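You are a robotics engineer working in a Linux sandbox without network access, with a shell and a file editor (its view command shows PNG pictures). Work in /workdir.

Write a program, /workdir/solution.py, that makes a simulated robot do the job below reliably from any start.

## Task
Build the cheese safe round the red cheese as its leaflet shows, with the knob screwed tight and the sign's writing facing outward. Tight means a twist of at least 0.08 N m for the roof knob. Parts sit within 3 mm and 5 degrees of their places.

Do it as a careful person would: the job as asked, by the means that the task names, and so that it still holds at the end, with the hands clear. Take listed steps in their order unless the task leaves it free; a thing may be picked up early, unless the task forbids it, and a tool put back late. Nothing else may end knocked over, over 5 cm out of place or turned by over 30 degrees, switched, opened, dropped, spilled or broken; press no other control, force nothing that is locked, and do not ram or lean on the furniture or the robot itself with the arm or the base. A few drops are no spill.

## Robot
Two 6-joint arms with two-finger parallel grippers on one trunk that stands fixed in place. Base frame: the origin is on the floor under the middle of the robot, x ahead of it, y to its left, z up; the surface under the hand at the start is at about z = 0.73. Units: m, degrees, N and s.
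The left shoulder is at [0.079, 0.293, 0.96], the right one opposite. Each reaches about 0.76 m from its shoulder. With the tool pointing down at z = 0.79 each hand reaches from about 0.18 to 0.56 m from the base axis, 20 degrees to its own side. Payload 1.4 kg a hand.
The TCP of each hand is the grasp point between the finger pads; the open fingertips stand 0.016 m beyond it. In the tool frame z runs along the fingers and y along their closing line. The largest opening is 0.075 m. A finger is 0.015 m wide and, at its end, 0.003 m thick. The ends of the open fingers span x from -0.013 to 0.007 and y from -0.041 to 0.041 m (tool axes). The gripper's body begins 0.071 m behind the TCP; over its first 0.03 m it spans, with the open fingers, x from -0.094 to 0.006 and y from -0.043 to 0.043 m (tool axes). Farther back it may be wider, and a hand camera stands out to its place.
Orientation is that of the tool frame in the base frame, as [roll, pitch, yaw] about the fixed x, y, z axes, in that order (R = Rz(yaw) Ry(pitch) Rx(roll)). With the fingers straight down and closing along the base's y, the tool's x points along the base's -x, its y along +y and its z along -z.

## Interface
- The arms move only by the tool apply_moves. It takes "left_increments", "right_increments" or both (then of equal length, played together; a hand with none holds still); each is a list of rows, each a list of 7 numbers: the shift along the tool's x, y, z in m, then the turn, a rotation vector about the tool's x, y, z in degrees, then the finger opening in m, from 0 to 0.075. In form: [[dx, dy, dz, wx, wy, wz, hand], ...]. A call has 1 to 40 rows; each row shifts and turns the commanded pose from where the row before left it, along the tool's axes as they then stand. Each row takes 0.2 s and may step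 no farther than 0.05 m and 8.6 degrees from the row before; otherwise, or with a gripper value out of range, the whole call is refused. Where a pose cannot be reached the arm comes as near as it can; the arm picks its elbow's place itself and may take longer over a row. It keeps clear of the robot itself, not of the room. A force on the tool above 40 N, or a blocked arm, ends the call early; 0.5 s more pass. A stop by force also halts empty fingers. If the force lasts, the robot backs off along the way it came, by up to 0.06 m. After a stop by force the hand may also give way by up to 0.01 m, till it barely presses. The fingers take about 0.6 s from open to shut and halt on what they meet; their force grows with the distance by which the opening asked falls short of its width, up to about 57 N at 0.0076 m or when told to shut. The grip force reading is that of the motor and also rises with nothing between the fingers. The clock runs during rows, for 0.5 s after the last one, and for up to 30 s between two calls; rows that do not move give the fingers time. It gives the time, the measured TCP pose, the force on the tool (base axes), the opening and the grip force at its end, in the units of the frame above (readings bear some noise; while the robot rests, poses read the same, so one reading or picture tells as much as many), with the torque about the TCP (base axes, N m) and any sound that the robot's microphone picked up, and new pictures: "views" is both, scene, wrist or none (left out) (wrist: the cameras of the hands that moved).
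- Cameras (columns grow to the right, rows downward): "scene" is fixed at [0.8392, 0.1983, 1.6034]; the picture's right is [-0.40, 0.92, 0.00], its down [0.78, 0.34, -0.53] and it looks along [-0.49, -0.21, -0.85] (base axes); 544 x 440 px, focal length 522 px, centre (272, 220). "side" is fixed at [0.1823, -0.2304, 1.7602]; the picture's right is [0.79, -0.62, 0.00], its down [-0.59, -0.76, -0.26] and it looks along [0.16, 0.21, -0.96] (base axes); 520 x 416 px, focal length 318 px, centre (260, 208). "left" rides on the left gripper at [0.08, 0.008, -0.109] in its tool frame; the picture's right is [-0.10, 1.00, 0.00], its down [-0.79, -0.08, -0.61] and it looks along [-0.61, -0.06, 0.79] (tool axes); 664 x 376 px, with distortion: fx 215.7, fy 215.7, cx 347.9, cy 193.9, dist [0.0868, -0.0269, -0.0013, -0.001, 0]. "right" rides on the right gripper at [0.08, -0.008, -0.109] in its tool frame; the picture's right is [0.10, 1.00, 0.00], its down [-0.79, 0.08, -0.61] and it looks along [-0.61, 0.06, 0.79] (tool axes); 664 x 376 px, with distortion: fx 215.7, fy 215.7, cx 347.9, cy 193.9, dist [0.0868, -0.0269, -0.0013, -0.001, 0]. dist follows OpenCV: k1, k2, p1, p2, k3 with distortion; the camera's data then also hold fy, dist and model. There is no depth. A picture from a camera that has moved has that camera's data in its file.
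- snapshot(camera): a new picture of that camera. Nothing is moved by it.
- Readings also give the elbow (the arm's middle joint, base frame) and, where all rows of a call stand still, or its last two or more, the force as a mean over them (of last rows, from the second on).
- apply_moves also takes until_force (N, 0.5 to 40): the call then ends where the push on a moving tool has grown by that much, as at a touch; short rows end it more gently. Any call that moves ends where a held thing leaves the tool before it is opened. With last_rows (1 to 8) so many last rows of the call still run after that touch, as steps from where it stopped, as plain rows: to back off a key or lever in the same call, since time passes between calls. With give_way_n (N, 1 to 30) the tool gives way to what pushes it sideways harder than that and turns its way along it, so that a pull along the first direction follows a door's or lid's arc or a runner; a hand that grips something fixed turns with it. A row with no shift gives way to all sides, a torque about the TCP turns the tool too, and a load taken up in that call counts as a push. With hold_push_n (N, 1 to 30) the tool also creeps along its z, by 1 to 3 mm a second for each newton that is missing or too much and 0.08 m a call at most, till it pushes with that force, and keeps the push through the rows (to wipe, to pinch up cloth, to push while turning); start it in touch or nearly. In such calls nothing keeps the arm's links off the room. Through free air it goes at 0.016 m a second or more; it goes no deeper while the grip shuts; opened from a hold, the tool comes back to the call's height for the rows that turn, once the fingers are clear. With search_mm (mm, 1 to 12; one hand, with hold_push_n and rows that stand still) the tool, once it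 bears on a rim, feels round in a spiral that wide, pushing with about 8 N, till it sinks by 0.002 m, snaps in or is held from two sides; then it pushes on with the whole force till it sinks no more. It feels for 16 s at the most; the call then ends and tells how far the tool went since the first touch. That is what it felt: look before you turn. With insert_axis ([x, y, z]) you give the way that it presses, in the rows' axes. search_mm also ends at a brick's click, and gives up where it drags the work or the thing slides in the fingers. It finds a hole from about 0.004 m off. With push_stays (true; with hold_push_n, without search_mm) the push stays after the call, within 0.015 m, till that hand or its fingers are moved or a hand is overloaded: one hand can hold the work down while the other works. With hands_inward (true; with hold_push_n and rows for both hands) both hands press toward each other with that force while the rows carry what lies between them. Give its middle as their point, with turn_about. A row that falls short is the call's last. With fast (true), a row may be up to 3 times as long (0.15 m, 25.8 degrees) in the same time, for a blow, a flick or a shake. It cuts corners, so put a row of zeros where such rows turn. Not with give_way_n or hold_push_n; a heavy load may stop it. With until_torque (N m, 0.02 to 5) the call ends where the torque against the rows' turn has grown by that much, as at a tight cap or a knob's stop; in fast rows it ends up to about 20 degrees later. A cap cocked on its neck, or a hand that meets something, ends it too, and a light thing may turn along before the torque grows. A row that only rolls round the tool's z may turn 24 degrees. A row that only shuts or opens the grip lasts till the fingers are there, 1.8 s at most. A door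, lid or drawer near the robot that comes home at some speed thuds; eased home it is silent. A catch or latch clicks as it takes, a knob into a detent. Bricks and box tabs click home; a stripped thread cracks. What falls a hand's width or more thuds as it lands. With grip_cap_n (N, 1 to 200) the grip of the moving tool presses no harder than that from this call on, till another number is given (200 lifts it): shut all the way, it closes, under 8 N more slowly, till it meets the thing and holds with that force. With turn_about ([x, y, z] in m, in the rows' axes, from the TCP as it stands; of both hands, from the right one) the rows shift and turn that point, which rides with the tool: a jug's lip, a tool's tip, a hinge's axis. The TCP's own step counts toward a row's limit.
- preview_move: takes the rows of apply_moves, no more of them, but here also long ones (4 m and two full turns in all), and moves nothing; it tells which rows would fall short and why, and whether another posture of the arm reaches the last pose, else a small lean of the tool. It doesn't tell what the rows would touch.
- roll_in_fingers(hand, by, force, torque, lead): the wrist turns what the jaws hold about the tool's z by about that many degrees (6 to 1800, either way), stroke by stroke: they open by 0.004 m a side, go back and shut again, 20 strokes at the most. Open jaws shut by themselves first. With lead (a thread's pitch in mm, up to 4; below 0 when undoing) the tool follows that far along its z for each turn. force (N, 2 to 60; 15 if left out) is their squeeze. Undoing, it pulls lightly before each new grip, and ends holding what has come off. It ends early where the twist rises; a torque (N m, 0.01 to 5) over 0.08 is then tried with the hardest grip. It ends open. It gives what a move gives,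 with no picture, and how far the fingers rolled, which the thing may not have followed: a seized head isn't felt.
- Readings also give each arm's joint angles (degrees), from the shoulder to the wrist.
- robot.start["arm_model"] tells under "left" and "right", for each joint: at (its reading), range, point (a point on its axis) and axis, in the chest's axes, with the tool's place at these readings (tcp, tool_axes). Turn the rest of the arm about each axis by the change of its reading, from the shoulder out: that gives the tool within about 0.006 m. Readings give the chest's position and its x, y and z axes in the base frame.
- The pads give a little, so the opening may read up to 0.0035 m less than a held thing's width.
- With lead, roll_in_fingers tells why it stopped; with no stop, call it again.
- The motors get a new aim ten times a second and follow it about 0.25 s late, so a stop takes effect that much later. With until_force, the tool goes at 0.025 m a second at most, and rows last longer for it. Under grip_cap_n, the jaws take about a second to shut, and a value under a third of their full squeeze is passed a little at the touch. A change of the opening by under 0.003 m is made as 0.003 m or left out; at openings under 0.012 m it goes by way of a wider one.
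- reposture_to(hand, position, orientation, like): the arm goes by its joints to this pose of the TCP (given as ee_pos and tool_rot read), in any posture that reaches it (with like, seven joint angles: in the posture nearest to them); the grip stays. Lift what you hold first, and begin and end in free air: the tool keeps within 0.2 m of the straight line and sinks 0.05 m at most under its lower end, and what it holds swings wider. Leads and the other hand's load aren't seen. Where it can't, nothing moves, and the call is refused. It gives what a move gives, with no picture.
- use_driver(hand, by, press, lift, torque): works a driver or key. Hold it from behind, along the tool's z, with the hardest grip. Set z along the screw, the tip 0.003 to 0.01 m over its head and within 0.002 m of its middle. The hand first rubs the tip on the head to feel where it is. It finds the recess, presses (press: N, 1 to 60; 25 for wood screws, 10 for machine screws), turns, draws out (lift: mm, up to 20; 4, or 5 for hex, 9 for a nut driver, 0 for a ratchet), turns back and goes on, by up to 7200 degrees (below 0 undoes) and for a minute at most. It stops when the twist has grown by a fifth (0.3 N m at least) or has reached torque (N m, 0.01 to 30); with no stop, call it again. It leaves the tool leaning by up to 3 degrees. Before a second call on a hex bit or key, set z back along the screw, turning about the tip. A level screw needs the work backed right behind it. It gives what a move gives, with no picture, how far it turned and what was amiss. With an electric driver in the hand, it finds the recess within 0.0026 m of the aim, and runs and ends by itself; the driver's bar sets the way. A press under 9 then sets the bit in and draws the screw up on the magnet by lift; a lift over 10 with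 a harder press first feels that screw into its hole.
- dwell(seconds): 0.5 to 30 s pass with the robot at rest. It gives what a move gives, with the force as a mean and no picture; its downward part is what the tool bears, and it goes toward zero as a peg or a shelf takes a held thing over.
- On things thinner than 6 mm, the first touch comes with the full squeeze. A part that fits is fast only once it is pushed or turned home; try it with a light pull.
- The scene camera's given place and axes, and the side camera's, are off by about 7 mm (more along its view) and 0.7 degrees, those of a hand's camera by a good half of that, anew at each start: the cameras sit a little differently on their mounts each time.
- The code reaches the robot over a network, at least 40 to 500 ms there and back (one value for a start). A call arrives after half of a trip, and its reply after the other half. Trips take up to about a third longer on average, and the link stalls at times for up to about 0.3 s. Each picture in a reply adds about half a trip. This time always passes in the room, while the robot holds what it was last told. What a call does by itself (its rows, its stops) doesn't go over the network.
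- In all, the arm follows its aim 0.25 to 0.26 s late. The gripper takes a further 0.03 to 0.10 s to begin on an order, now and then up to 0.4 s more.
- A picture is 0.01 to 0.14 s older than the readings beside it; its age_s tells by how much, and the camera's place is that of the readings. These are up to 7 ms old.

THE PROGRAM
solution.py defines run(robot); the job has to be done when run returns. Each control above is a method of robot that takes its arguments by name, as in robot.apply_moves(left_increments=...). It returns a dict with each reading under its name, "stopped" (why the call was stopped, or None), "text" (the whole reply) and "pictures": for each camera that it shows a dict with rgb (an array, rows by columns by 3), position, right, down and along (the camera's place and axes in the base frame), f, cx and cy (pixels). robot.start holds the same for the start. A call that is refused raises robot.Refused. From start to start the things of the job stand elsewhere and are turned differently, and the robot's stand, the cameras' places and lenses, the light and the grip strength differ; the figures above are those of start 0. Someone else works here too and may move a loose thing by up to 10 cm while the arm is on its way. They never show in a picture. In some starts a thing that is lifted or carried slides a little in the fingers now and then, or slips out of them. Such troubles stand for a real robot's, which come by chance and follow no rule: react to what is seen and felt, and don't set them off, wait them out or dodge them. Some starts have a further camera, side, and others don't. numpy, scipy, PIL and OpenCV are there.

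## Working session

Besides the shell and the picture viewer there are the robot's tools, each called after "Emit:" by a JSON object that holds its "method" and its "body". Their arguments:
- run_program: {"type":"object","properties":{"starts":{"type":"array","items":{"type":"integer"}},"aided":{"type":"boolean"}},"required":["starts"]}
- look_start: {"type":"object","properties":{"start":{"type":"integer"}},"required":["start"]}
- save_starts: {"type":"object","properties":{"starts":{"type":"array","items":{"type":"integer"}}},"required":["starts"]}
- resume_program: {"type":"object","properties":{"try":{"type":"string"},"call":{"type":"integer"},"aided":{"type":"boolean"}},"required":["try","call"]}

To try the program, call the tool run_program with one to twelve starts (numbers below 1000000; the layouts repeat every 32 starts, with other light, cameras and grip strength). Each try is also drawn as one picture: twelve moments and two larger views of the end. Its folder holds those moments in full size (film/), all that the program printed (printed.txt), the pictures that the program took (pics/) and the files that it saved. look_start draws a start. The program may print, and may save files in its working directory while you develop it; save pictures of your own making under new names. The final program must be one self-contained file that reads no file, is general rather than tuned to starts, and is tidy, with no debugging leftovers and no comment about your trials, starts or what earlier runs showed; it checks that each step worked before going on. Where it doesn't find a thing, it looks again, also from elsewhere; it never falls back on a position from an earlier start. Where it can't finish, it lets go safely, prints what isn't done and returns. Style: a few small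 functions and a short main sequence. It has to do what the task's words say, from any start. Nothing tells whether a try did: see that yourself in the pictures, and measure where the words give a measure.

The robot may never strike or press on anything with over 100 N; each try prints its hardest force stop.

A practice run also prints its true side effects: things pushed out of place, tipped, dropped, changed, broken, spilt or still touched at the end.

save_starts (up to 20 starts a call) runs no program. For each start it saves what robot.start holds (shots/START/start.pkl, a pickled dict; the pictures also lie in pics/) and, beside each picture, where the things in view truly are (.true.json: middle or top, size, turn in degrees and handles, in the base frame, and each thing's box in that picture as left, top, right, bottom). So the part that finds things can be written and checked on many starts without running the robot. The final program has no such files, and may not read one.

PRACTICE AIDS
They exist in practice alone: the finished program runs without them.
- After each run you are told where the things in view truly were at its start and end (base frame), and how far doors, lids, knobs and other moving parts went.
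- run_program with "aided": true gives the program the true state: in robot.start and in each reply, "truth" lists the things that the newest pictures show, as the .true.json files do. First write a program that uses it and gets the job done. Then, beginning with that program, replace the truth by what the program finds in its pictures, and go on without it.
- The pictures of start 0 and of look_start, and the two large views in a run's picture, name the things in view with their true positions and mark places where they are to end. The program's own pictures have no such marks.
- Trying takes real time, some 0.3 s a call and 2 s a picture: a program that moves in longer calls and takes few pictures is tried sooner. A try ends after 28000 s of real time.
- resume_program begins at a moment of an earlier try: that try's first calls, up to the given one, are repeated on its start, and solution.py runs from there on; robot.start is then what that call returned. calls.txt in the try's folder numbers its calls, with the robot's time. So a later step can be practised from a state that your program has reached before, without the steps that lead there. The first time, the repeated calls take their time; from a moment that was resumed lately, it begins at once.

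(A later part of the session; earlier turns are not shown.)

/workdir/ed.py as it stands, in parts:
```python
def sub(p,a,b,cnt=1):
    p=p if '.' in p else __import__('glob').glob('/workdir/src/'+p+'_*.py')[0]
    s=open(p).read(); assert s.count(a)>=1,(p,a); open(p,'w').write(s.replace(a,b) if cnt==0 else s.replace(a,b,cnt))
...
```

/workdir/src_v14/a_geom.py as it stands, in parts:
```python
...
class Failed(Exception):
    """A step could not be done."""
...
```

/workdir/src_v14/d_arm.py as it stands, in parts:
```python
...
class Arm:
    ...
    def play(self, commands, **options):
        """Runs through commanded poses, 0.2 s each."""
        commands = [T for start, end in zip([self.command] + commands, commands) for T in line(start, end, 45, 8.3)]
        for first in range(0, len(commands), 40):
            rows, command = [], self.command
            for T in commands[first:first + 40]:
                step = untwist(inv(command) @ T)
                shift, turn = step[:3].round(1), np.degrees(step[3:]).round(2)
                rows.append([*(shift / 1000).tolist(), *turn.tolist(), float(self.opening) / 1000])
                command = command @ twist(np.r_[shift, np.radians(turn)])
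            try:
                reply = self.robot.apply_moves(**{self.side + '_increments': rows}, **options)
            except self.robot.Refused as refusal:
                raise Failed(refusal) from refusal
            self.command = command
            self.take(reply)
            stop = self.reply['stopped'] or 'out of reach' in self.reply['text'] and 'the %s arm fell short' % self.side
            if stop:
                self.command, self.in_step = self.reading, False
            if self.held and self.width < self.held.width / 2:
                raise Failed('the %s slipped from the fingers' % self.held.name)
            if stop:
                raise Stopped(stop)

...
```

View /workdir/runs/053_start2000/film.png

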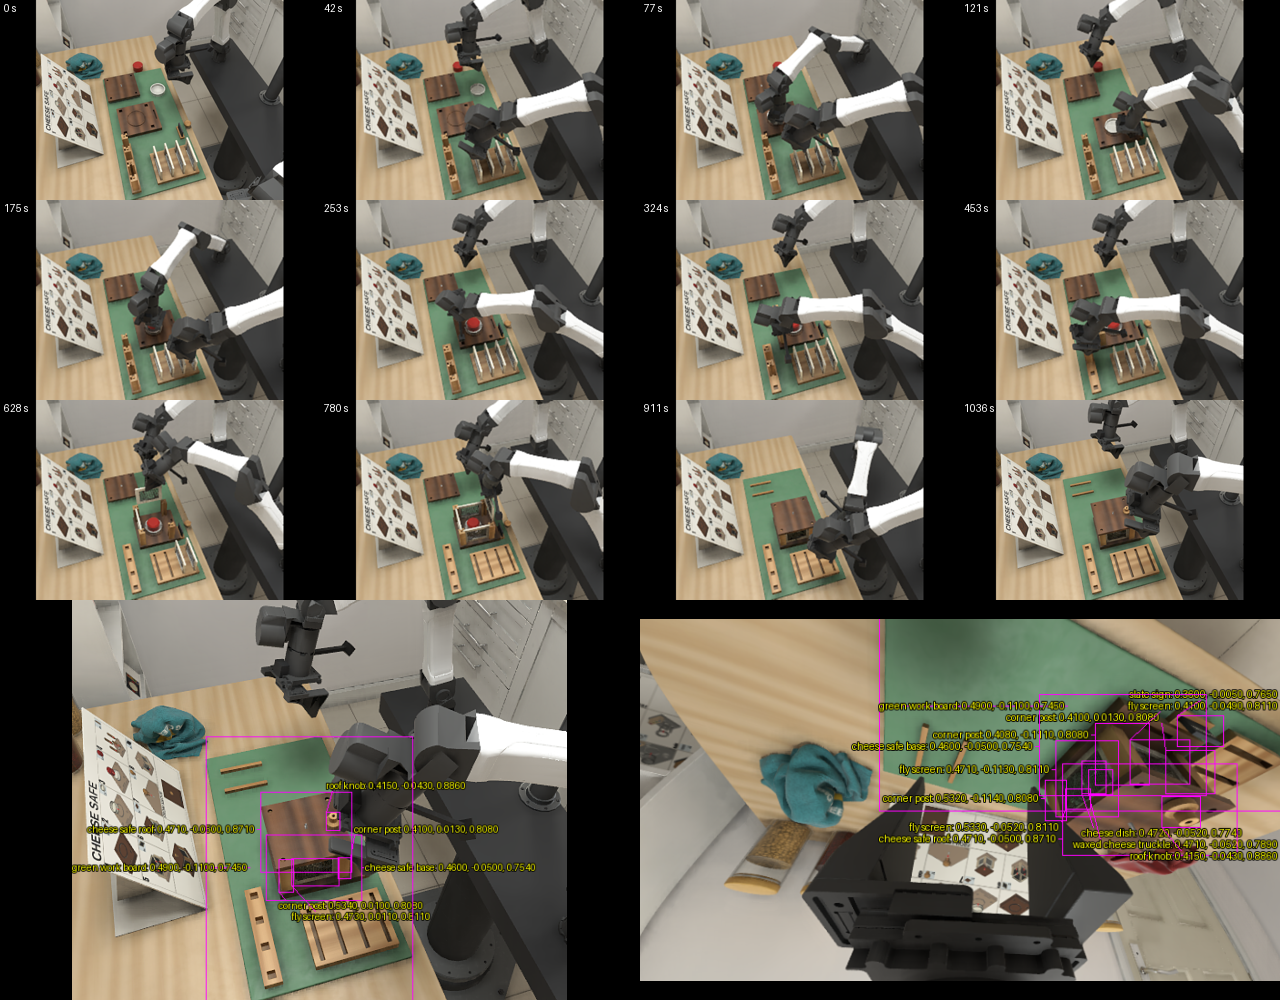

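View /workdir/runs/053_start2001/film.png

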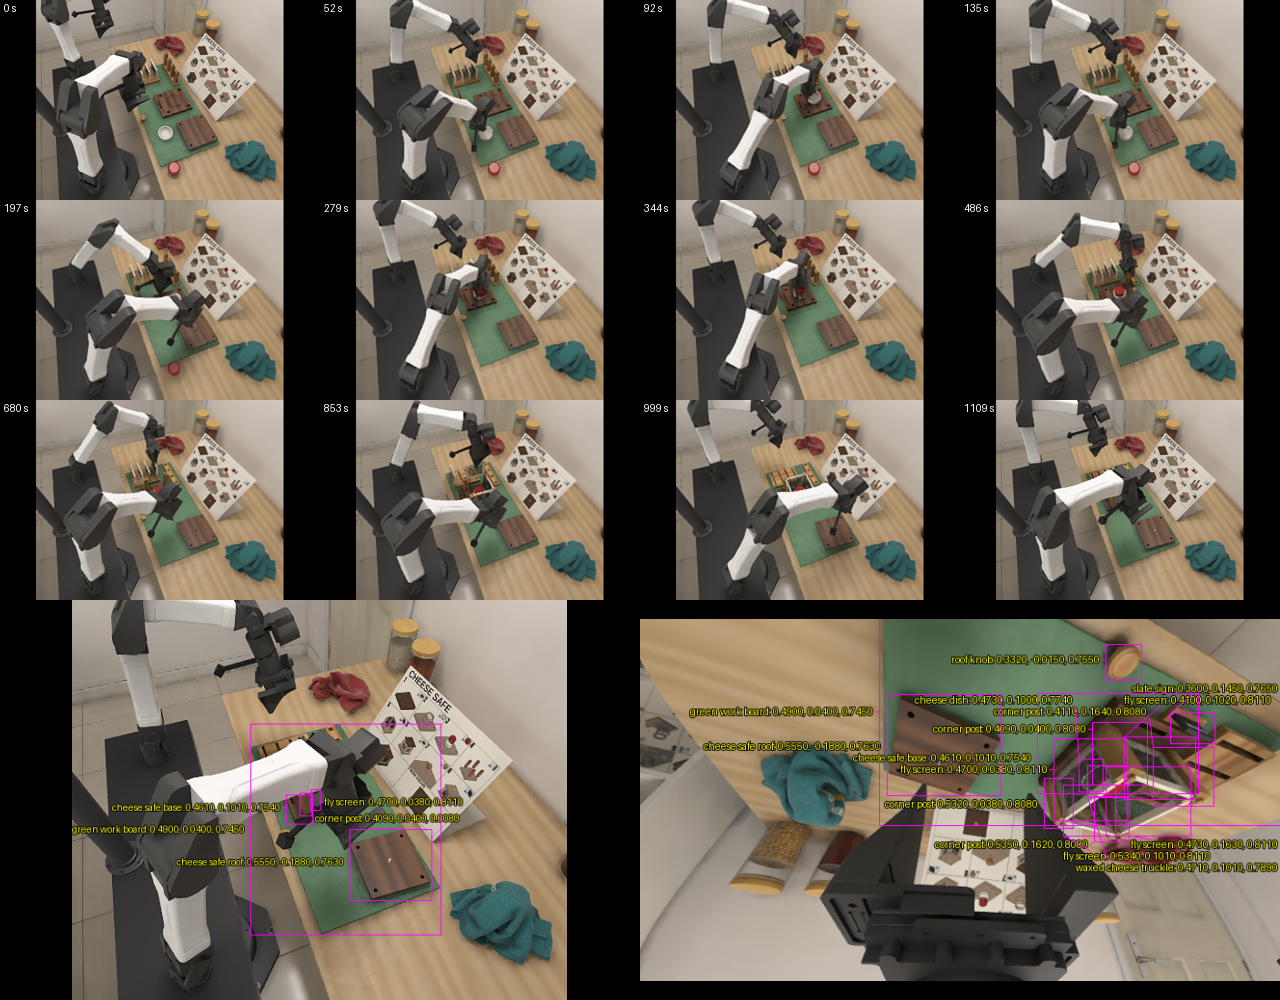

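```bash
cd /workdir && cat > e1.py <<'E'
from ed import *
sub('d', """                raise Failed('the %s slipped from the fingers' % self.held.name)
""", """                lost, self.held = self.held, None
                raise Failed('the %s slipped from the fingers' % lost.name)
""")
E
python3 e1.py && ./build.sh o.py && grep -n "held" src/[d-h]_*.py | cut -c1-170; grep -n "def free_hands" -A22 src_v13/f_hands.py; for d in runs/0[3-5]*_start*; do grep -H "slipped" $d/printed.txt 2>/dev/null | uniq -c; done | cut -c1-120 | tail -40
```

```text
1648 solution.py
src/d_arm.py:16:        self.robot, self.side, self.held = robot, side, None
src/d_arm.py:51:        if self.held:
src/d_arm.py:52:            self.held.pose = self.tool() @ self.held.grip
src/d_arm.py:141:        if self.held:
src/d_arm.py:142:            lifting = [0, 0, self.held.weight]
src/d_arm.py:143:            wrench = wrench + np.r_[lifting, np.cross(T[:3, :3] @ self.held.grip[:3, 3], lifting)]
src/d_arm.py:164:        if self.held:
src/d_arm.py:165:            self.held.pose = self.tool() @ self.held.grip
src/d_arm.py:200:            if self.held and self.width < self.held.width / 2:
src/d_arm.py:201:                lost, self.held = self.held, None
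src/e_bench.py:158:        part, tool = arm.held, arm.tool()
src/e_bench.py:183:        if arm.held:
src/e_bench.py:184:            ours.append((arm.held.solids, tool @ arm.held.grip))
src/e_bench.py:185:        return clearance(ours, self.shapes(lambda p: p is not arm.held and p not in but))
src/e_bench.py:189:        tool, opening = arm.true_chain(q)[0], round(arm.width if arm.held else arm.opening)
src/f_hands.py:136:    arm.held, part.landmark, part.source, part.width = part, False, part.pose, arm.width
src/f_hands.py:143:    """The command that keeps the held part at this pose while it presses down with that force."""
src/f_hands.py:144:    return arm.pressing(place @ inv(arm.held.grip), force * DOWN, place[:3, 3])
src/f_hands.py:148:    """Lowers the held part from above this pose, step by step, till it stops. Gives how far under the pose that is."""
src/f_hands.py:155:        miss, level = gap(mouth, arm.held.pose), aimed[2, 3] - mouth[2, 3]
src/f_hands.py:162:    log('sink', show(miss), 'level %.0f' % level, off(arm.held))
src/f_hands.py:167:    """Presses the held part toward this pose, stirring it by that much. Gives how far above the pose it stays."""
src/f_hands.py:172:    log('press', show(gap(place, arm.held.pose)))
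src/f_hands.py:173:    return arm.held.pose[2, 3] - place[2, 3]
src/f_hands.py:177:    """Sets the held part down beside its hole, which tells how far it reaches down from the fingers."""
src/f_hands.py:178:    sunk = sink(arm, mouth @ at(*arm.held.beside), 22, 26)
src/f_hands.py:179:    arm.held.pose = raised(arm.held.pose, sunk)
src/f_hands.py:180:    arm.held.grip = inv(arm.tool()) @ arm.held.pose
src/f_hands.py:185:    """Lowers the held part toward its home, with a stir unless loose posts guide it. Gives how far above it stays."""
src/f_hands.py:191:    log('tried %.1f' % short, off(arm.held))
src/f_hands.py:196:    """Sets the held part down on a level place till it lands close to its home. Tells whether it did."""
src/f_hands.py:200:        miss = gap(home, arm.held.pose)[:2]
src/f_hands.py:202:        if norm(miss) < .6 * arm.held.slack:
src/f_hands.py:209:    """Looks, feels for the rim and tries these offsets from the seat. Tells whether the held part went home."""
src/f_hands.py:224:            short = gap(host.pose @ seat, arm.held.pose)[2]
src/f_hands.py:234:    """Puts the held part down into its seat, which is given in the host's frame and that deep."""
src/f_hands.py:235:    bench.travel(arm, raised(host.pose @ seat, depth + 23) @ inv(arm.held.grip))
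src/f_hands.py:239:                arm.play(line(arm.command, holding(arm, arm.held.pose, 1), 10))
src/f_hands.py:241:    raise Failed('the %s does not go in' % arm.held.name)
src/f_hands.py:254:    arm.held = None
src/f_hands.py:298:    insert(bench, arm, bench.board, arm.held.source, arm.held.sunk)
src/f_hands.py:306:            if arm.held:
294:def free_hands(bench):
295-    """After a mishap: puts back what a hand still holds, and lifts the hands off."""
296-    for arm in bench.arms:
297-        if arm.held:
298-            with suppress(Failed):
299-                arm.fingers(0)
300-                with suppress(Stopped):
301-                    lift(arm, 20)
302-                arm.steady()
303-                insert(bench, arm, bench.board, arm.held.source, arm.held.sunk)
304-        with suppress(Failed):
305-            let_go(arm)
306-            arm.steady()
      1 runs/035_start109/printed.txt:Trouble: the sign slipped from the fingers.
      1 runs/037_start156/printed.txt:Trouble: the dish slipped from the fingers.
      1 runs/042_start1019/printed.txt:Trouble: the roof slipped from the fingers.
      8 runs/053_start2000/printed.txt:Trouble: the knob slipped from the fingers.
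      8 runs/053_start2001/printed.txt:Trouble: the roof slipped from the fingers.
```

Emit:
{"method": "run_program", "body": {"starts": [2000,2001,109,156,1019], "aided": true}}

```text
start 2000: the program ran to its end; ended at 1420 s after 648 calls; force stops 0; side effects: none; picture: runs/054_start2000/film.png
truly, at the start (base frame, m): corner post middle [0.605, 0.185, 0.802], turned -90.0 degrees; corner post middle [0.605, 0.127, 0.802], turned 0.0 degrees; corner post middle [0.605, 0.069, 0.802], turned -90.0 degrees; corner post middle [0.605, 0.011, 0.802], turned -180.0 degrees; fly screen middle [0.365, 0.13, 0.79], turned -90.0 degrees; fly screen middle [0.411, 0.13, 0.79], turned -90.0 degrees; fly screen middle [0.457, 0.13, 0.79], turned -90.0 degrees; fly screen middle [0.503, 0.13, 0.79], turned -90.0 degrees; cheese dish middle [0.39, -0.275, 0.75], turned -90.0 degrees; waxed cheese truckle middle [0.45, -0.47, 0.751], turned -62.0 degrees; cheese safe roof middle [0.565, -0.34, 0.763], turned -90.0 degrees; slate sign middle [0.36, -0.005, 0.765], turned -90.0 degrees; roof knob middle [0.314, -0.038, 0.745], turned -130.0 degrees; green work board middle [0.49, -0.11, 0.745], turned -90.0 degrees; cheese safe base middle [0.525, -0.122, 0.754], turned -90.0 degrees
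truly, at the end (base frame, m): corner post middle [0.534, 0.01, 0.808], turned 180.0 degrees; corner post middle [0.408, -0.111, 0.808], turned 0.0 degrees; corner post middle [0.41, 0.013, 0.808], turned -91.0 degrees; corner post middle [0.532, -0.114, 0.808], turned 89.0 degrees; fly screen middle [0.409, -0.048, 0.811], turned -92.0 degrees; fly screen middle [0.473, 0.012, 0.811], turned -2.0 degrees; fly screen middle [0.47, -0.112, 0.811], turned -2.0 degrees; fly screen middle [0.533, -0.052, 0.811], turned -92.0 degrees; cheese dish middle [0.472, -0.051, 0.774], turned -78.0 degrees; waxed cheese truckle middle [0.472, -0.051, 0.789], turned -61.0 degrees; cheese safe roof middle [0.471, -0.05, 0.871], turned -92.0 degrees; slate sign middle [0.383, -0.049, 0.771], turned -91.0 degrees; roof knob middle [0.471, -0.05, 0.886], turned -101.0 degrees; cheese safe base middle [0.461, -0.05, 0.754], turned -91.0 degrees; green work board middle [0.49, -0.11, 0.745], turned -90.0 degrees

start 2001: the program ran to its end; ended at 1431 s after 652 calls; force stops 0; side effects: none; picture: runs/054_start2001/film.png
truly, at the start (base frame, m): corner post middle [0.605, 0.335, 0.802], turned -90.0 degrees; corner post middle [0.605, 0.277, 0.802], turned 0.0 degrees; corner post middle [0.605, 0.219, 0.802], turned -90.0 degrees; corner post middle [0.605, 0.161, 0.802], turned -180.0 degrees; fly screen middle [0.365, 0.28, 0.79], turned -90.0 degrees; fly screen middle [0.411, 0.28, 0.79], turned -90.0 degrees; fly screen middle [0.457, 0.28, 0.79], turned -90.0 degrees; fly screen middle [0.503, 0.28, 0.79], turned -90.0 degrees; cheese dish middle [0.411, -0.142, 0.75], turned 107.0 degrees; waxed cheese truckle middle [0.38, -0.323, 0.751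], turned 162.0 degrees; cheese safe roof middle [0.565, -0.19, 0.763], turned -90.0 degrees; slate sign middle [0.36, 0.145, 0.765], turned -90.0 degrees; roof knob middle [0.332, -0.015, 0.755], turned -122.0 degrees; green work board middle [0.49, 0.04, 0.745], turned -90.0 degrees; cheese safe base middle [0.524, 0.028, 0.754], turned -90.0 degrees
truly, at the end (base frame, m): corner post middle [0.536, 0.16, 0.808], turned 179.0 degrees; corner post middle [0.41, 0.038, 0.808], turned -1.0 degrees; corner post middle [0.412, 0.162, 0.808], turned -91.0 degrees; corner post middle [0.534, 0.036, 0.808], turned 89.0 degrees; fly screen middle [0.411, 0.1, 0.811], turned -92.0 degrees; fly screen middle [0.475, 0.161, 0.811], turned -2.0 degrees; fly screen middle [0.472, 0.037, 0.811], turned -2.0 degrees; fly screen middle [0.535, 0.097, 0.811], turned -92.0 degrees; cheese dish middle [0.474, 0.098, 0.774], turned 104.0 degrees; waxed cheese truckle middle [0.474, 0.098, 0.789], turned -171.0 degrees; cheese safe roof middle [0.473, 0.099, 0.871], turned -92.0 degrees; slate sign middle [0.385, 0.099, 0.771], turned -91.0 degrees; roof knob middle [0.473, 0.099, 0.886], turned -125.0 degrees; cheese safe base middle [0.463, 0.099, 0.754], turned -91.0 degrees; green work board middle [0.49, 0.04, 0.745], turned -90.0 degrees
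Trouble: the cheese is not seated.

start 109: the program ran to its end; ended at 1640 s after 804 calls; force stops 0; side effects: none; picture: runs/054_start109/film.png
truly, at the start (base frame, m): corner post middle [0.555, 0.235, 0.802], turned -90.0 degrees; corner post middle [0.555, 0.177, 0.802], turned 0.0 degrees; corner post middle [0.555, 0.119, 0.802], turned -90.0 degrees; corner post middle [0.555, 0.061, 0.802], turned -180.0 degrees; fly screen middle [0.315, 0.18, 0.79], turned -90.0 degrees; fly screen middle [0.361, 0.18, 0.79], turned -90.0 degrees; fly screen middle [0.407, 0.18, 0.79], turned -90.0 degrees; fly screen middle [0.453, 0.18, 0.79], turned -90.0 degrees; cheese dish middle [0.34, -0.225, 0.75], turned -90.0 degrees; waxed cheese truckle middle [0.284, -0.405, 0.757], turned 2.0 degrees; cheese safe roof middle [0.515, -0.29, 0.763], turned -90.0 degrees; slate sign middle [0.31, 0.045, 0.765], turned -90.0 degrees; roof knob middle [0.263, 0.067, 0.745], turned -80.0 degrees; green work board middle [0.44, -0.06, 0.745], turned -90.0 degrees; cheese safe base middle [0.475, -0.072, 0.754], turned -90.0 degrees
truly, at the end (base frame, m): corner post middle [0.512, 0.029, 0.808], turned -180.0 degrees; corner post middle [0.387, -0.094, 0.808], turned 0.0 degrees; corner post middle [0.388, 0.03, 0.808], turned -90.0 degrees; corner post middle [0.511, -0.095, 0.808], turned 90.0 degrees; fly screen middle [0.387, -0.032, 0.811], turned -91.0 degrees; fly screen middle [0.451, 0.029, 0.811], turned -1.0 degrees; fly screen middle [0.448, -0.095, 0.811], turned -1.0 degrees; fly screen middle [0.512, -0.034, 0.811], turned -91.0 degrees; cheese dish middle [0.45, -0.033, 0.774], turned -93.0 degrees; waxed cheese truckle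 middle [0.45, -0.033, 0.789], turned 2.0 degrees; cheese safe roof middle [0.45, -0.033, 0.871], turned -91.0 degrees; slate sign middle [0.361, -0.033, 0.771], turned -90.0 degrees; roof knob middle [0.45, -0.033, 0.886], turned -51.0 degrees; cheese safe base middle [0.439, -0.033, 0.754], turned -90.0 degrees; green work board middle [0.44, -0.06, 0.745], turned -90.0 degrees
Trouble: the dish slipped from the fingers.
Trouble: the dish is not where it was.

start 156: the program ran to its end; ended at 1570 s after 775 calls; force stops 0; side effects: none; picture: runs/054_start156/film.png
truly, at the start (base frame, m): corner post middle [0.505, 0.185, 0.802], turned -90.0 degrees; corner post middle [0.505, 0.127, 0.802], turned 0.0 degrees; corner post middle [0.505, 0.069, 0.802], turned -90.0 degrees; corner post middle [0.505, 0.011, 0.802], turned -180.0 degrees; fly screen middle [0.265, 0.13, 0.79], turned -90.0 degrees; fly screen middle [0.311, 0.13, 0.79], turned -90.0 degrees; fly screen middle [0.357, 0.13, 0.79], turned -90.0 degrees; fly screen middle [0.403, 0.13, 0.79], turned -90.0 degrees; cheese dish middle [0.29, -0.275, 0.75], turned -90.0 degrees; waxed cheese truckle middle [0.306, -0.469, 0.751], turned -1.0 degrees; cheese safe roof middle [0.465, -0.34, 0.763], turned -90.0 degrees; slate sign middle [0.26, -0.005, 0.765], turned -90.0 degrees; roof knob middle [0.246, -0.192, 0.755], turned 78.0 degrees; cheese safe base middle [0.425, -0.122, 0.754], turned -90.0 degrees; green work board middle [0.39, -0.11, 0.745], turned -90.0 degrees; cheese safe leaflet middle [0.707, -0.161, 0.863], turned -99.0 degrees
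truly, at the end (base frame, m): corner post middle [0.5, -0.061, 0.809], turned 180.0 degrees; corner post middle [0.374, -0.184, 0.808], turned -1.0 degrees; corner post middle [0.374, -0.06, 0.808], turned -91.0 degrees; corner post middle [0.499, -0.185, 0.808], turned 90.0 degrees; fly screen middle [0.374, -0.122, 0.811], turned -90.0 degrees; fly screen middle [0.436, -0.061, 0.811], turned 0.0 degrees; fly screen middle [0.436, -0.185, 0.811], turned -1.0 degrees; fly screen middle [0.5, -0.123, 0.811], turned -91.0 degrees; cheese dish middle [0.437, -0.123, 0.774], turned -92.0 degrees; waxed cheese truckle middle [0.436, -0.122, 0.789], turned -4.0 degrees; cheese safe roof middle [0.442, -0.123, 0.876], turned -91.0 degrees; slate sign middle [0.346, -0.122, 0.771], turned -90.0 degrees; roof knob middle [0.442, -0.123, 0.89], turned 68.0 degrees; green work board middle [0.39, -0.11, 0.745], turned -90.0 degrees; cheese safe base middle [0.425, -0.122, 0.754], turned -90.0 degrees
Trouble: the left arm is at its limits.

start 1019: the program ran to its end; ended at 1492 s after 690 calls; force stops 0; side effects: none; picture: runs/054_start1019/film.png
truly, at the start (base frame, m): corner post middle [0.605, 0.235, 0.802], turned -90.0 degrees; corner post middle [0.605, 0.177, 0.802], turned 0.0 degrees; corner post middle [0.605, 0.119, 0.802], turned -90.0 degrees; corner post middle [0.605, 0.061, 0.802], turned -180.0 degrees; fly screen middle [0.365, 0.18, 0.79], turned -90.0 degrees; fly screen middle [0.411, 0.18, 0.79], turned -90.0 degrees; fly screen middle [0.457, 0.18, 0.79], turned -90.0 degrees; fly screen middle [0.503, 0.18, 0.79], turned -90.0 degrees; cheese dish middle [0.39, -0.225, 0.75], turned -90.0 degrees; waxed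 cheese truckle middle [0.36, -0.4, 0.758], turned 117.0 degrees; cheese safe roof middle [0.565, -0.29, 0.763], turned -90.0 degrees; slate sign middle [0.36, 0.045, 0.765], turned -90.0 degrees; roof knob middle [0.373, -0.124, 0.755], turned 11.0 degrees; cheese safe base middle [0.525, -0.072, 0.754], turned -90.0 degrees; green work board middle [0.49, -0.06, 0.745], turned -90.0 degrees
truly, at the end (base frame, m): corner post middle [0.534, 0.064, 0.808], turned -180.0 degrees; corner post middle [0.409, -0.059, 0.808], turned 0.0 degrees; corner post middle [0.41, 0.065, 0.808], turned -90.0 degrees; corner post middle [0.533, -0.06, 0.808], turned 90.0 degrees; fly screen middle [0.409, 0.003, 0.811], turned -91.0 degrees; fly screen middle [0.472, 0.064, 0.811], turned -1.0 degrees; fly screen middle [0.47, -0.06, 0.811], turned -1.0 degrees; fly screen middle [0.533, 0.001, 0.811], turned -91.0 degrees; cheese dish middle [0.472, 0.001, 0.774], turned -129.0 degrees; waxed cheese truckle middle [0.472, 0.002, 0.789], turned 111.0 degrees; cheese safe roof middle [0.471, 0.002, 0.871], turned -91.0 degrees; slate sign middle [0.383, 0.002, 0.771], turned -90.0 degrees; roof knob middle [0.471, 0.002, 0.886], turned 45.0 degrees; cheese safe base middle [0.461, 0.002, 0.754], turned -90.0 degrees; green work board middle [0.49, -0.06, 0.745], turned -90.0 degrees; cheese safe leaflet middle [0.796, 0.049, 0.863], turned -81.0 degrees
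Trouble: the dish slipped from the fingers.
```

```bash
cd /workdir && ./sm.sh 054_start156 | cut -c1-300; awk '/===== roof/,/===== knob/' runs/054_start156/dev.log | cut -c1-220 | grep -v "^\[[0-9]*\] picture"
```

```text
looking round@0
dish@12 0 s0.9(0.8 -0.1 0.3) tb[0.3 0.1 -0.4]t0
making room@42
drawing the base near@42
cheese@42 T-8.0 1 s0.8(0.6 -0.5 0.1) tb[-1.2 0.6 0.4]t0
post 1@69 R-1.2 14 -1 s0.8(1.1 0.9 -0.0) tb[-0.4 -0.5 0.8]t0
post 2@110 F39:-2.7 F40:3.0 R0.6 -1 s0.6(-0.2 0.4 -0.4) tb[0.5 0.2 1.2]t0
post 3@141 R0.2 -1 s0.7(0.8 -0.4 0.5) tb[0. -0. 0.2]t0
post 4@173 R1.1 15 14 -0 s0.7(0.0 -0.3 0.0) tb[-0.5 -0.1 0.7]t0
screen 1@216 R-1.1 -2 s0.9(0.2 -0. 0.1) tb[1.1 -0.4 -0.2]t0
screen 2@253 R-1.2 -1 s0.8(0.2 0.1 0.0) tb[-1.2 -1.1 -0. ]t0
screen 3@289 R-1.2 -2 s0.8(-0.1 -0.1 -0.3) tb[-0.2 -1.8 0.3]t0
screen 4@324 R-1.0 -1 s0.8(0.8 -0.0 -0.1) tb[-0.8 -1.3 0.2]t0
roof@359 -1 s0.7(0.5 0.5 -0.4) tb[-1.2 -0.5 -0. ]t0
knob@388 -1 s0.7(0.5 0.4 -0.2) tb[-1. -0.1 0.3]t0
screwing@421 k18.4 6 11 7 11 7 3 7 10 5 5 8 7 9 13 7 8 11 6 12 8 k16.1 10 6 10 7 11 8 5 6 7 6 10 7 8 11 6 7 8 5 9 11 k13.8 7 7 9 10 8 11 8 12 11 8 4 8 15 31 k12.6 31
sign@563 0 R-0.3 R-0.2 16 16 15 16 !!@657 the left arm is at its limits; 16 -1 R0.1 16 16 16 16 16 R0.3 15 16 2 s0.6(-0.2 -0.0 0.3) tb[-2.6 -0.8 -0.3]t0
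writing outward@772
clear@773
end real 3048 s cpu 221@775
[359] ===== roof call 359 real 1313
[359] grip roof right [-1. -0. 31.] lean 5 head 20 20 merit 36
[359] travel left spare 0.0 16
[360] left 16 rows  tool [-37.28 224.19 162.79] lag [ 1.9  -0.03  2.55] F [ 0.3 -0.5  2.2] w 27.0 t 722.5
[361] left 3 rows  tool [-36.88 225.   161.43] lag [2.3  0.77 1.15] F [-0.4  0.2 -0.1] w 0.0 t 724.2
[361] travel right spare 0.0 7
[362] right 7 rows  tool [  27.5  -218.74   93.35] lag [-1.58 -0.98  0.68] F [-7.3  0.4  0.1] w 22.9 t 726.3
[363] right 1 rows {'views': 'wrist'} tool [  27.32 -218.43   92.45] lag [-1.78 -0.68 -0.22] F [-2.4  0.   0.1] w 22.9 t 727.2
[363]    fit 92 look m 0.78 n 544 [ 0.24 -0.66  0.75 -0.03  0.16 -0.09]
[363]    fit 92 refit:roof m 0.88 n 200 [ 0.08  0.07  0.18  0.01  0.15 -0.09]
[363] hover roof [ 0.13  0.06  0.19  0.01  0.15 -0.09] true-believed [-0.1 -0.1 -1.1] yaw -90.0 tilt 0
[364] right 6 rows  tool [  32.22 -218.26   55.55] lag [ 3.07 -0.1   2.81] F [0.4 1.  0.7] w 22.9 t 729.6
[365] right 9 rows  tool [  30.12 -218.22   52.89] lag [ 0.94 -0.11  0.12] F [ 2.4  0.1 -0.2] w 22.9 t 732.1
[366] right 1 rows {'views': 'wrist'} tool [  30.11 -218.27   52.87] lag [ 0.75 -0.19  0.09] F [ 0.5 -0.6  0.4] w 22.9 t 732.9
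[366]    fit 93 look m 0.75 n 410 [-0.88 -0.62 -0.26 -0.07  0.05  0.05]
[367] right 9 rows  tool [  29.04 -217.87   53.2 ] lag [0.55 0.23 0.26] F [-1.1  0.1 -0.3] w 22.9 t 735.8
[368] right 3 rows {'grip_cap_n': 200} tool [  29.   -218.28   53.15] lag [ 0.55 -0.17  0.26] F [-2.   0.5  0.9] w 4.7 t 737.2
[368] gripped roof 4.7
[369] right 1 rows {'views': 'wrist'} tool [  28.99 -218.31   53.12] lag [ 0.55 -0.17  0.26] F [-1.4  0.   0.7] w 4.7 t 738.0
[369]    fit 94 look m 0.74 n 417 [-0.1  -0.41  0.25 -0.07 -0.01  0.05]
[370] right 6 rows  tool [  24.27 -217.28   77.96] lag [ -3.82   0.77 -10.26] F [-0.2  0.4 -2.8] w 4.7 t 740.2
[371] right 1 rows {'views': 'wrist'} tool [  24.36 -217.31   77.82] lag [ -3.72   0.77 -10.36] F [ 0.4  0.  -2.4] w 4.7 t 741.0
[371]    fit 95 look m 0.73 n 406 [ 0.1  -0.27 -0.19 -0.11  0.07 -0.04]
[371]    follow 95 roof m 0.84 [-0.    0.06 -0.14  0.01 -0.02  0.07] true-believed [-0.1 -0.9 -0.2] yaw -90.0 tilt 1 0.84/189 0.84/188 0.38/190 0.04/200
[371] travel right spare 0.0 15
[372] right 15 rows  tool [ -0.11   0.44 188.6 ] lag [-0.56  0.03 -6.36] F [ 3.   2.1 -0.9] w 4.7 t 746.5
[373] right 1 rows  tool [ -0.39   1.74 188.28] lag [-0.76  1.   -5.87] F [ 3.   0.9 -0.6] w 4.7 t 747.3
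[374] right 9 rows  tool [ -1.51   0.46 187.05] lag [-1.83 -0.31 -7.22] F [-0.1 -0.4 -0.9] w 4.7 t 749.8
[375] right 1 rows {'views': 'wrist'} tool [ -0.94  -0.21 187.34] lag [-0.98 -1.01 -6.41] F [-1.4 -0.3 -2. ] w 4.7 t 750.6
[375]    fit 96 look m 0.97 n 169 [-0.46  1.18 -2.03  0.09 -0.29  0.07]
[375]    fit 96 refit:base m 0.93 n 49 [-0.22 -0.8  -0.   -0.   -0.    0.38]
[376] left 1 rows {'views': 'wrist'} tool [-36.79 224.98 160.83] lag [2.4  0.77 0.55] F [-0.2 -0.2  1.4] w 0.0 t 752.0
[376]    fit 97 look m 0.75 n 669 [ 0.84 -0.21 -0.46 -0.01 -0.04  0.  ]
[376]    fit 97 watch m 0.67 n 739 [ 0.22 -0.87  0.32 -0.03 -0.16 -0.25]
[376]    follow 96 roof m 0.73 [0.26 0.08 0.13 0.06 0.35 0.19] true-believed [-1.6  0.   0.2] yaw -90.0 tilt 0 0.73/371 0.72/372 0.35/429 0.23/429 0.72/373 0.72/372
[377] right 13 rows  tool [ -0.38  -0.27 173.41] lag [-0.24 -0.27 -3.71] F [ 0.2 -1.  -2.3] w 4.7 t 756.6
[377]    step [ 0.66  0.05  6.1  -0.02 -0.27  0.1 ] level 5
[378] right 2 rows  tool [ -0.91  -0.46 168.82] lag [-0.41 -0.55 -3.25] F [ 1.5  0.8 -1.6] w 4.7 t 757.6
[378]    step [ 0.08 -0.16  1.5  -0.05 -0.18  0.08] level 0
[379] right 2 rows  tool [  0.06  -0.23 166.96] lag [ 0.52 -0.43 -0.12] F [ 0.8 -0.3 -1.2] w 4.7 t 758.7
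[379]    step [ 1.21  0.12 -0.35  0.03 -0.47  0.07] level -5
[380] right 2 rows  tool [ -0.75  -1.01 160.68] lag [-0.36 -1.31 -1.4 ] F [-4.9 -1.1 -1.2] w 4.7 t 759.7
[380]    step [ 0.24 -0.71 -6.63 -0.05 -0.18  0.06] level -10
[381] right 2 rows  tool [ -0.25  -0.07 159.91] lag [ 0.06 -0.36  4.24] F [3.7 1.1 3.2] w 4.7 t 760.8
[381]    step [ 0.85  0.26 -7.4  -0.   -0.38  0.05] level -16
[381] sink [ 0.85  0.26 -7.4  -0.   -0.38  0.05] level -16 true-believed [-1.5 -0.3  0.4] yaw -90.0 tilt 0
[382] right 8 rows  tool [ -0.34   0.11 159.75] lag [1.23 0.81 5.97] F [2.7 1.8 3.3] w 4.7 t 763.0
[382] press [ 0.7   0.48 -0.16  0.07 -0.26  0.05]
[382] tried -1.1 true-believed [-1.4 -0.5  0.6] yaw -90.0 tilt 0
[383] right 1 rows  tool [ -0.52   0.48 160.79] lag [-0.73  0.2  -1.11] F [6.6 2.9 0.8] w 4.7 t 763.9
[384] right 3 rows  tool [ -0.43   0.06 160.63] lag [-0.63 -0.2  -1.31] F [1.  0.6 0.2] w 9.4 t 765.3
[385] right 3 rows  tool [  0.17   0.24 160.45] lag [-0.03 -0.   -1.51] F [2.2 0.7 0.1] w 25.2 t 766.5
[386] right 6 rows  tool [ -0.85  -0.16 202.93] lag [-0.96 -0.31 -2.64] F [-8.  -4.5 -3.2] w 25.2 t 768.4
[387] right 1 rows {'views': 'wrist'} tool [  0.03  -0.75 204.33] lag [-0.06 -0.91 -1.24] F [-1.1 -0.4 -1.5] w 25.2 t 769.3
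[387]    fit 98 look m 0.97 n 214 [-0.63  0.65 -0.81  0.14 -0.15  0.03]
[387]    fit 98 refit:base m 0.91 n 34 [-0.14 -0.13 -0.   -0.   -0.    0.07]
[388] left 1 rows {'views': 'wrist'} tool [-36.93 224.44 160.52] lag [2.3  0.87 0.25] F [ 0.7 -0.4  0.3] w 0.0 t 770.8
[388]    fit 99 look m 0.77 n 563 [ 0.11 -0.17  0.08  0.03  0.06 -0.03]
[388]    fit 99 watch m 0.69 n 563 [ 0.22 -0.73  0.36 -0.04 -0.16 -0.28]
[388]    fit 98 refit:roof m 0.79 n 464 [ 0.61  0.52 -0.47 -0.02  0.37  0.28]
[388] settled roof 0.7911560473470103 [ 0.53  0.52 -0.47 -0.02  0.37  0.28] true-believed [-1.2 -0.5 -0. ] yaw -90.0 tilt 0
[388] ===== knob call 388 real 1402
```

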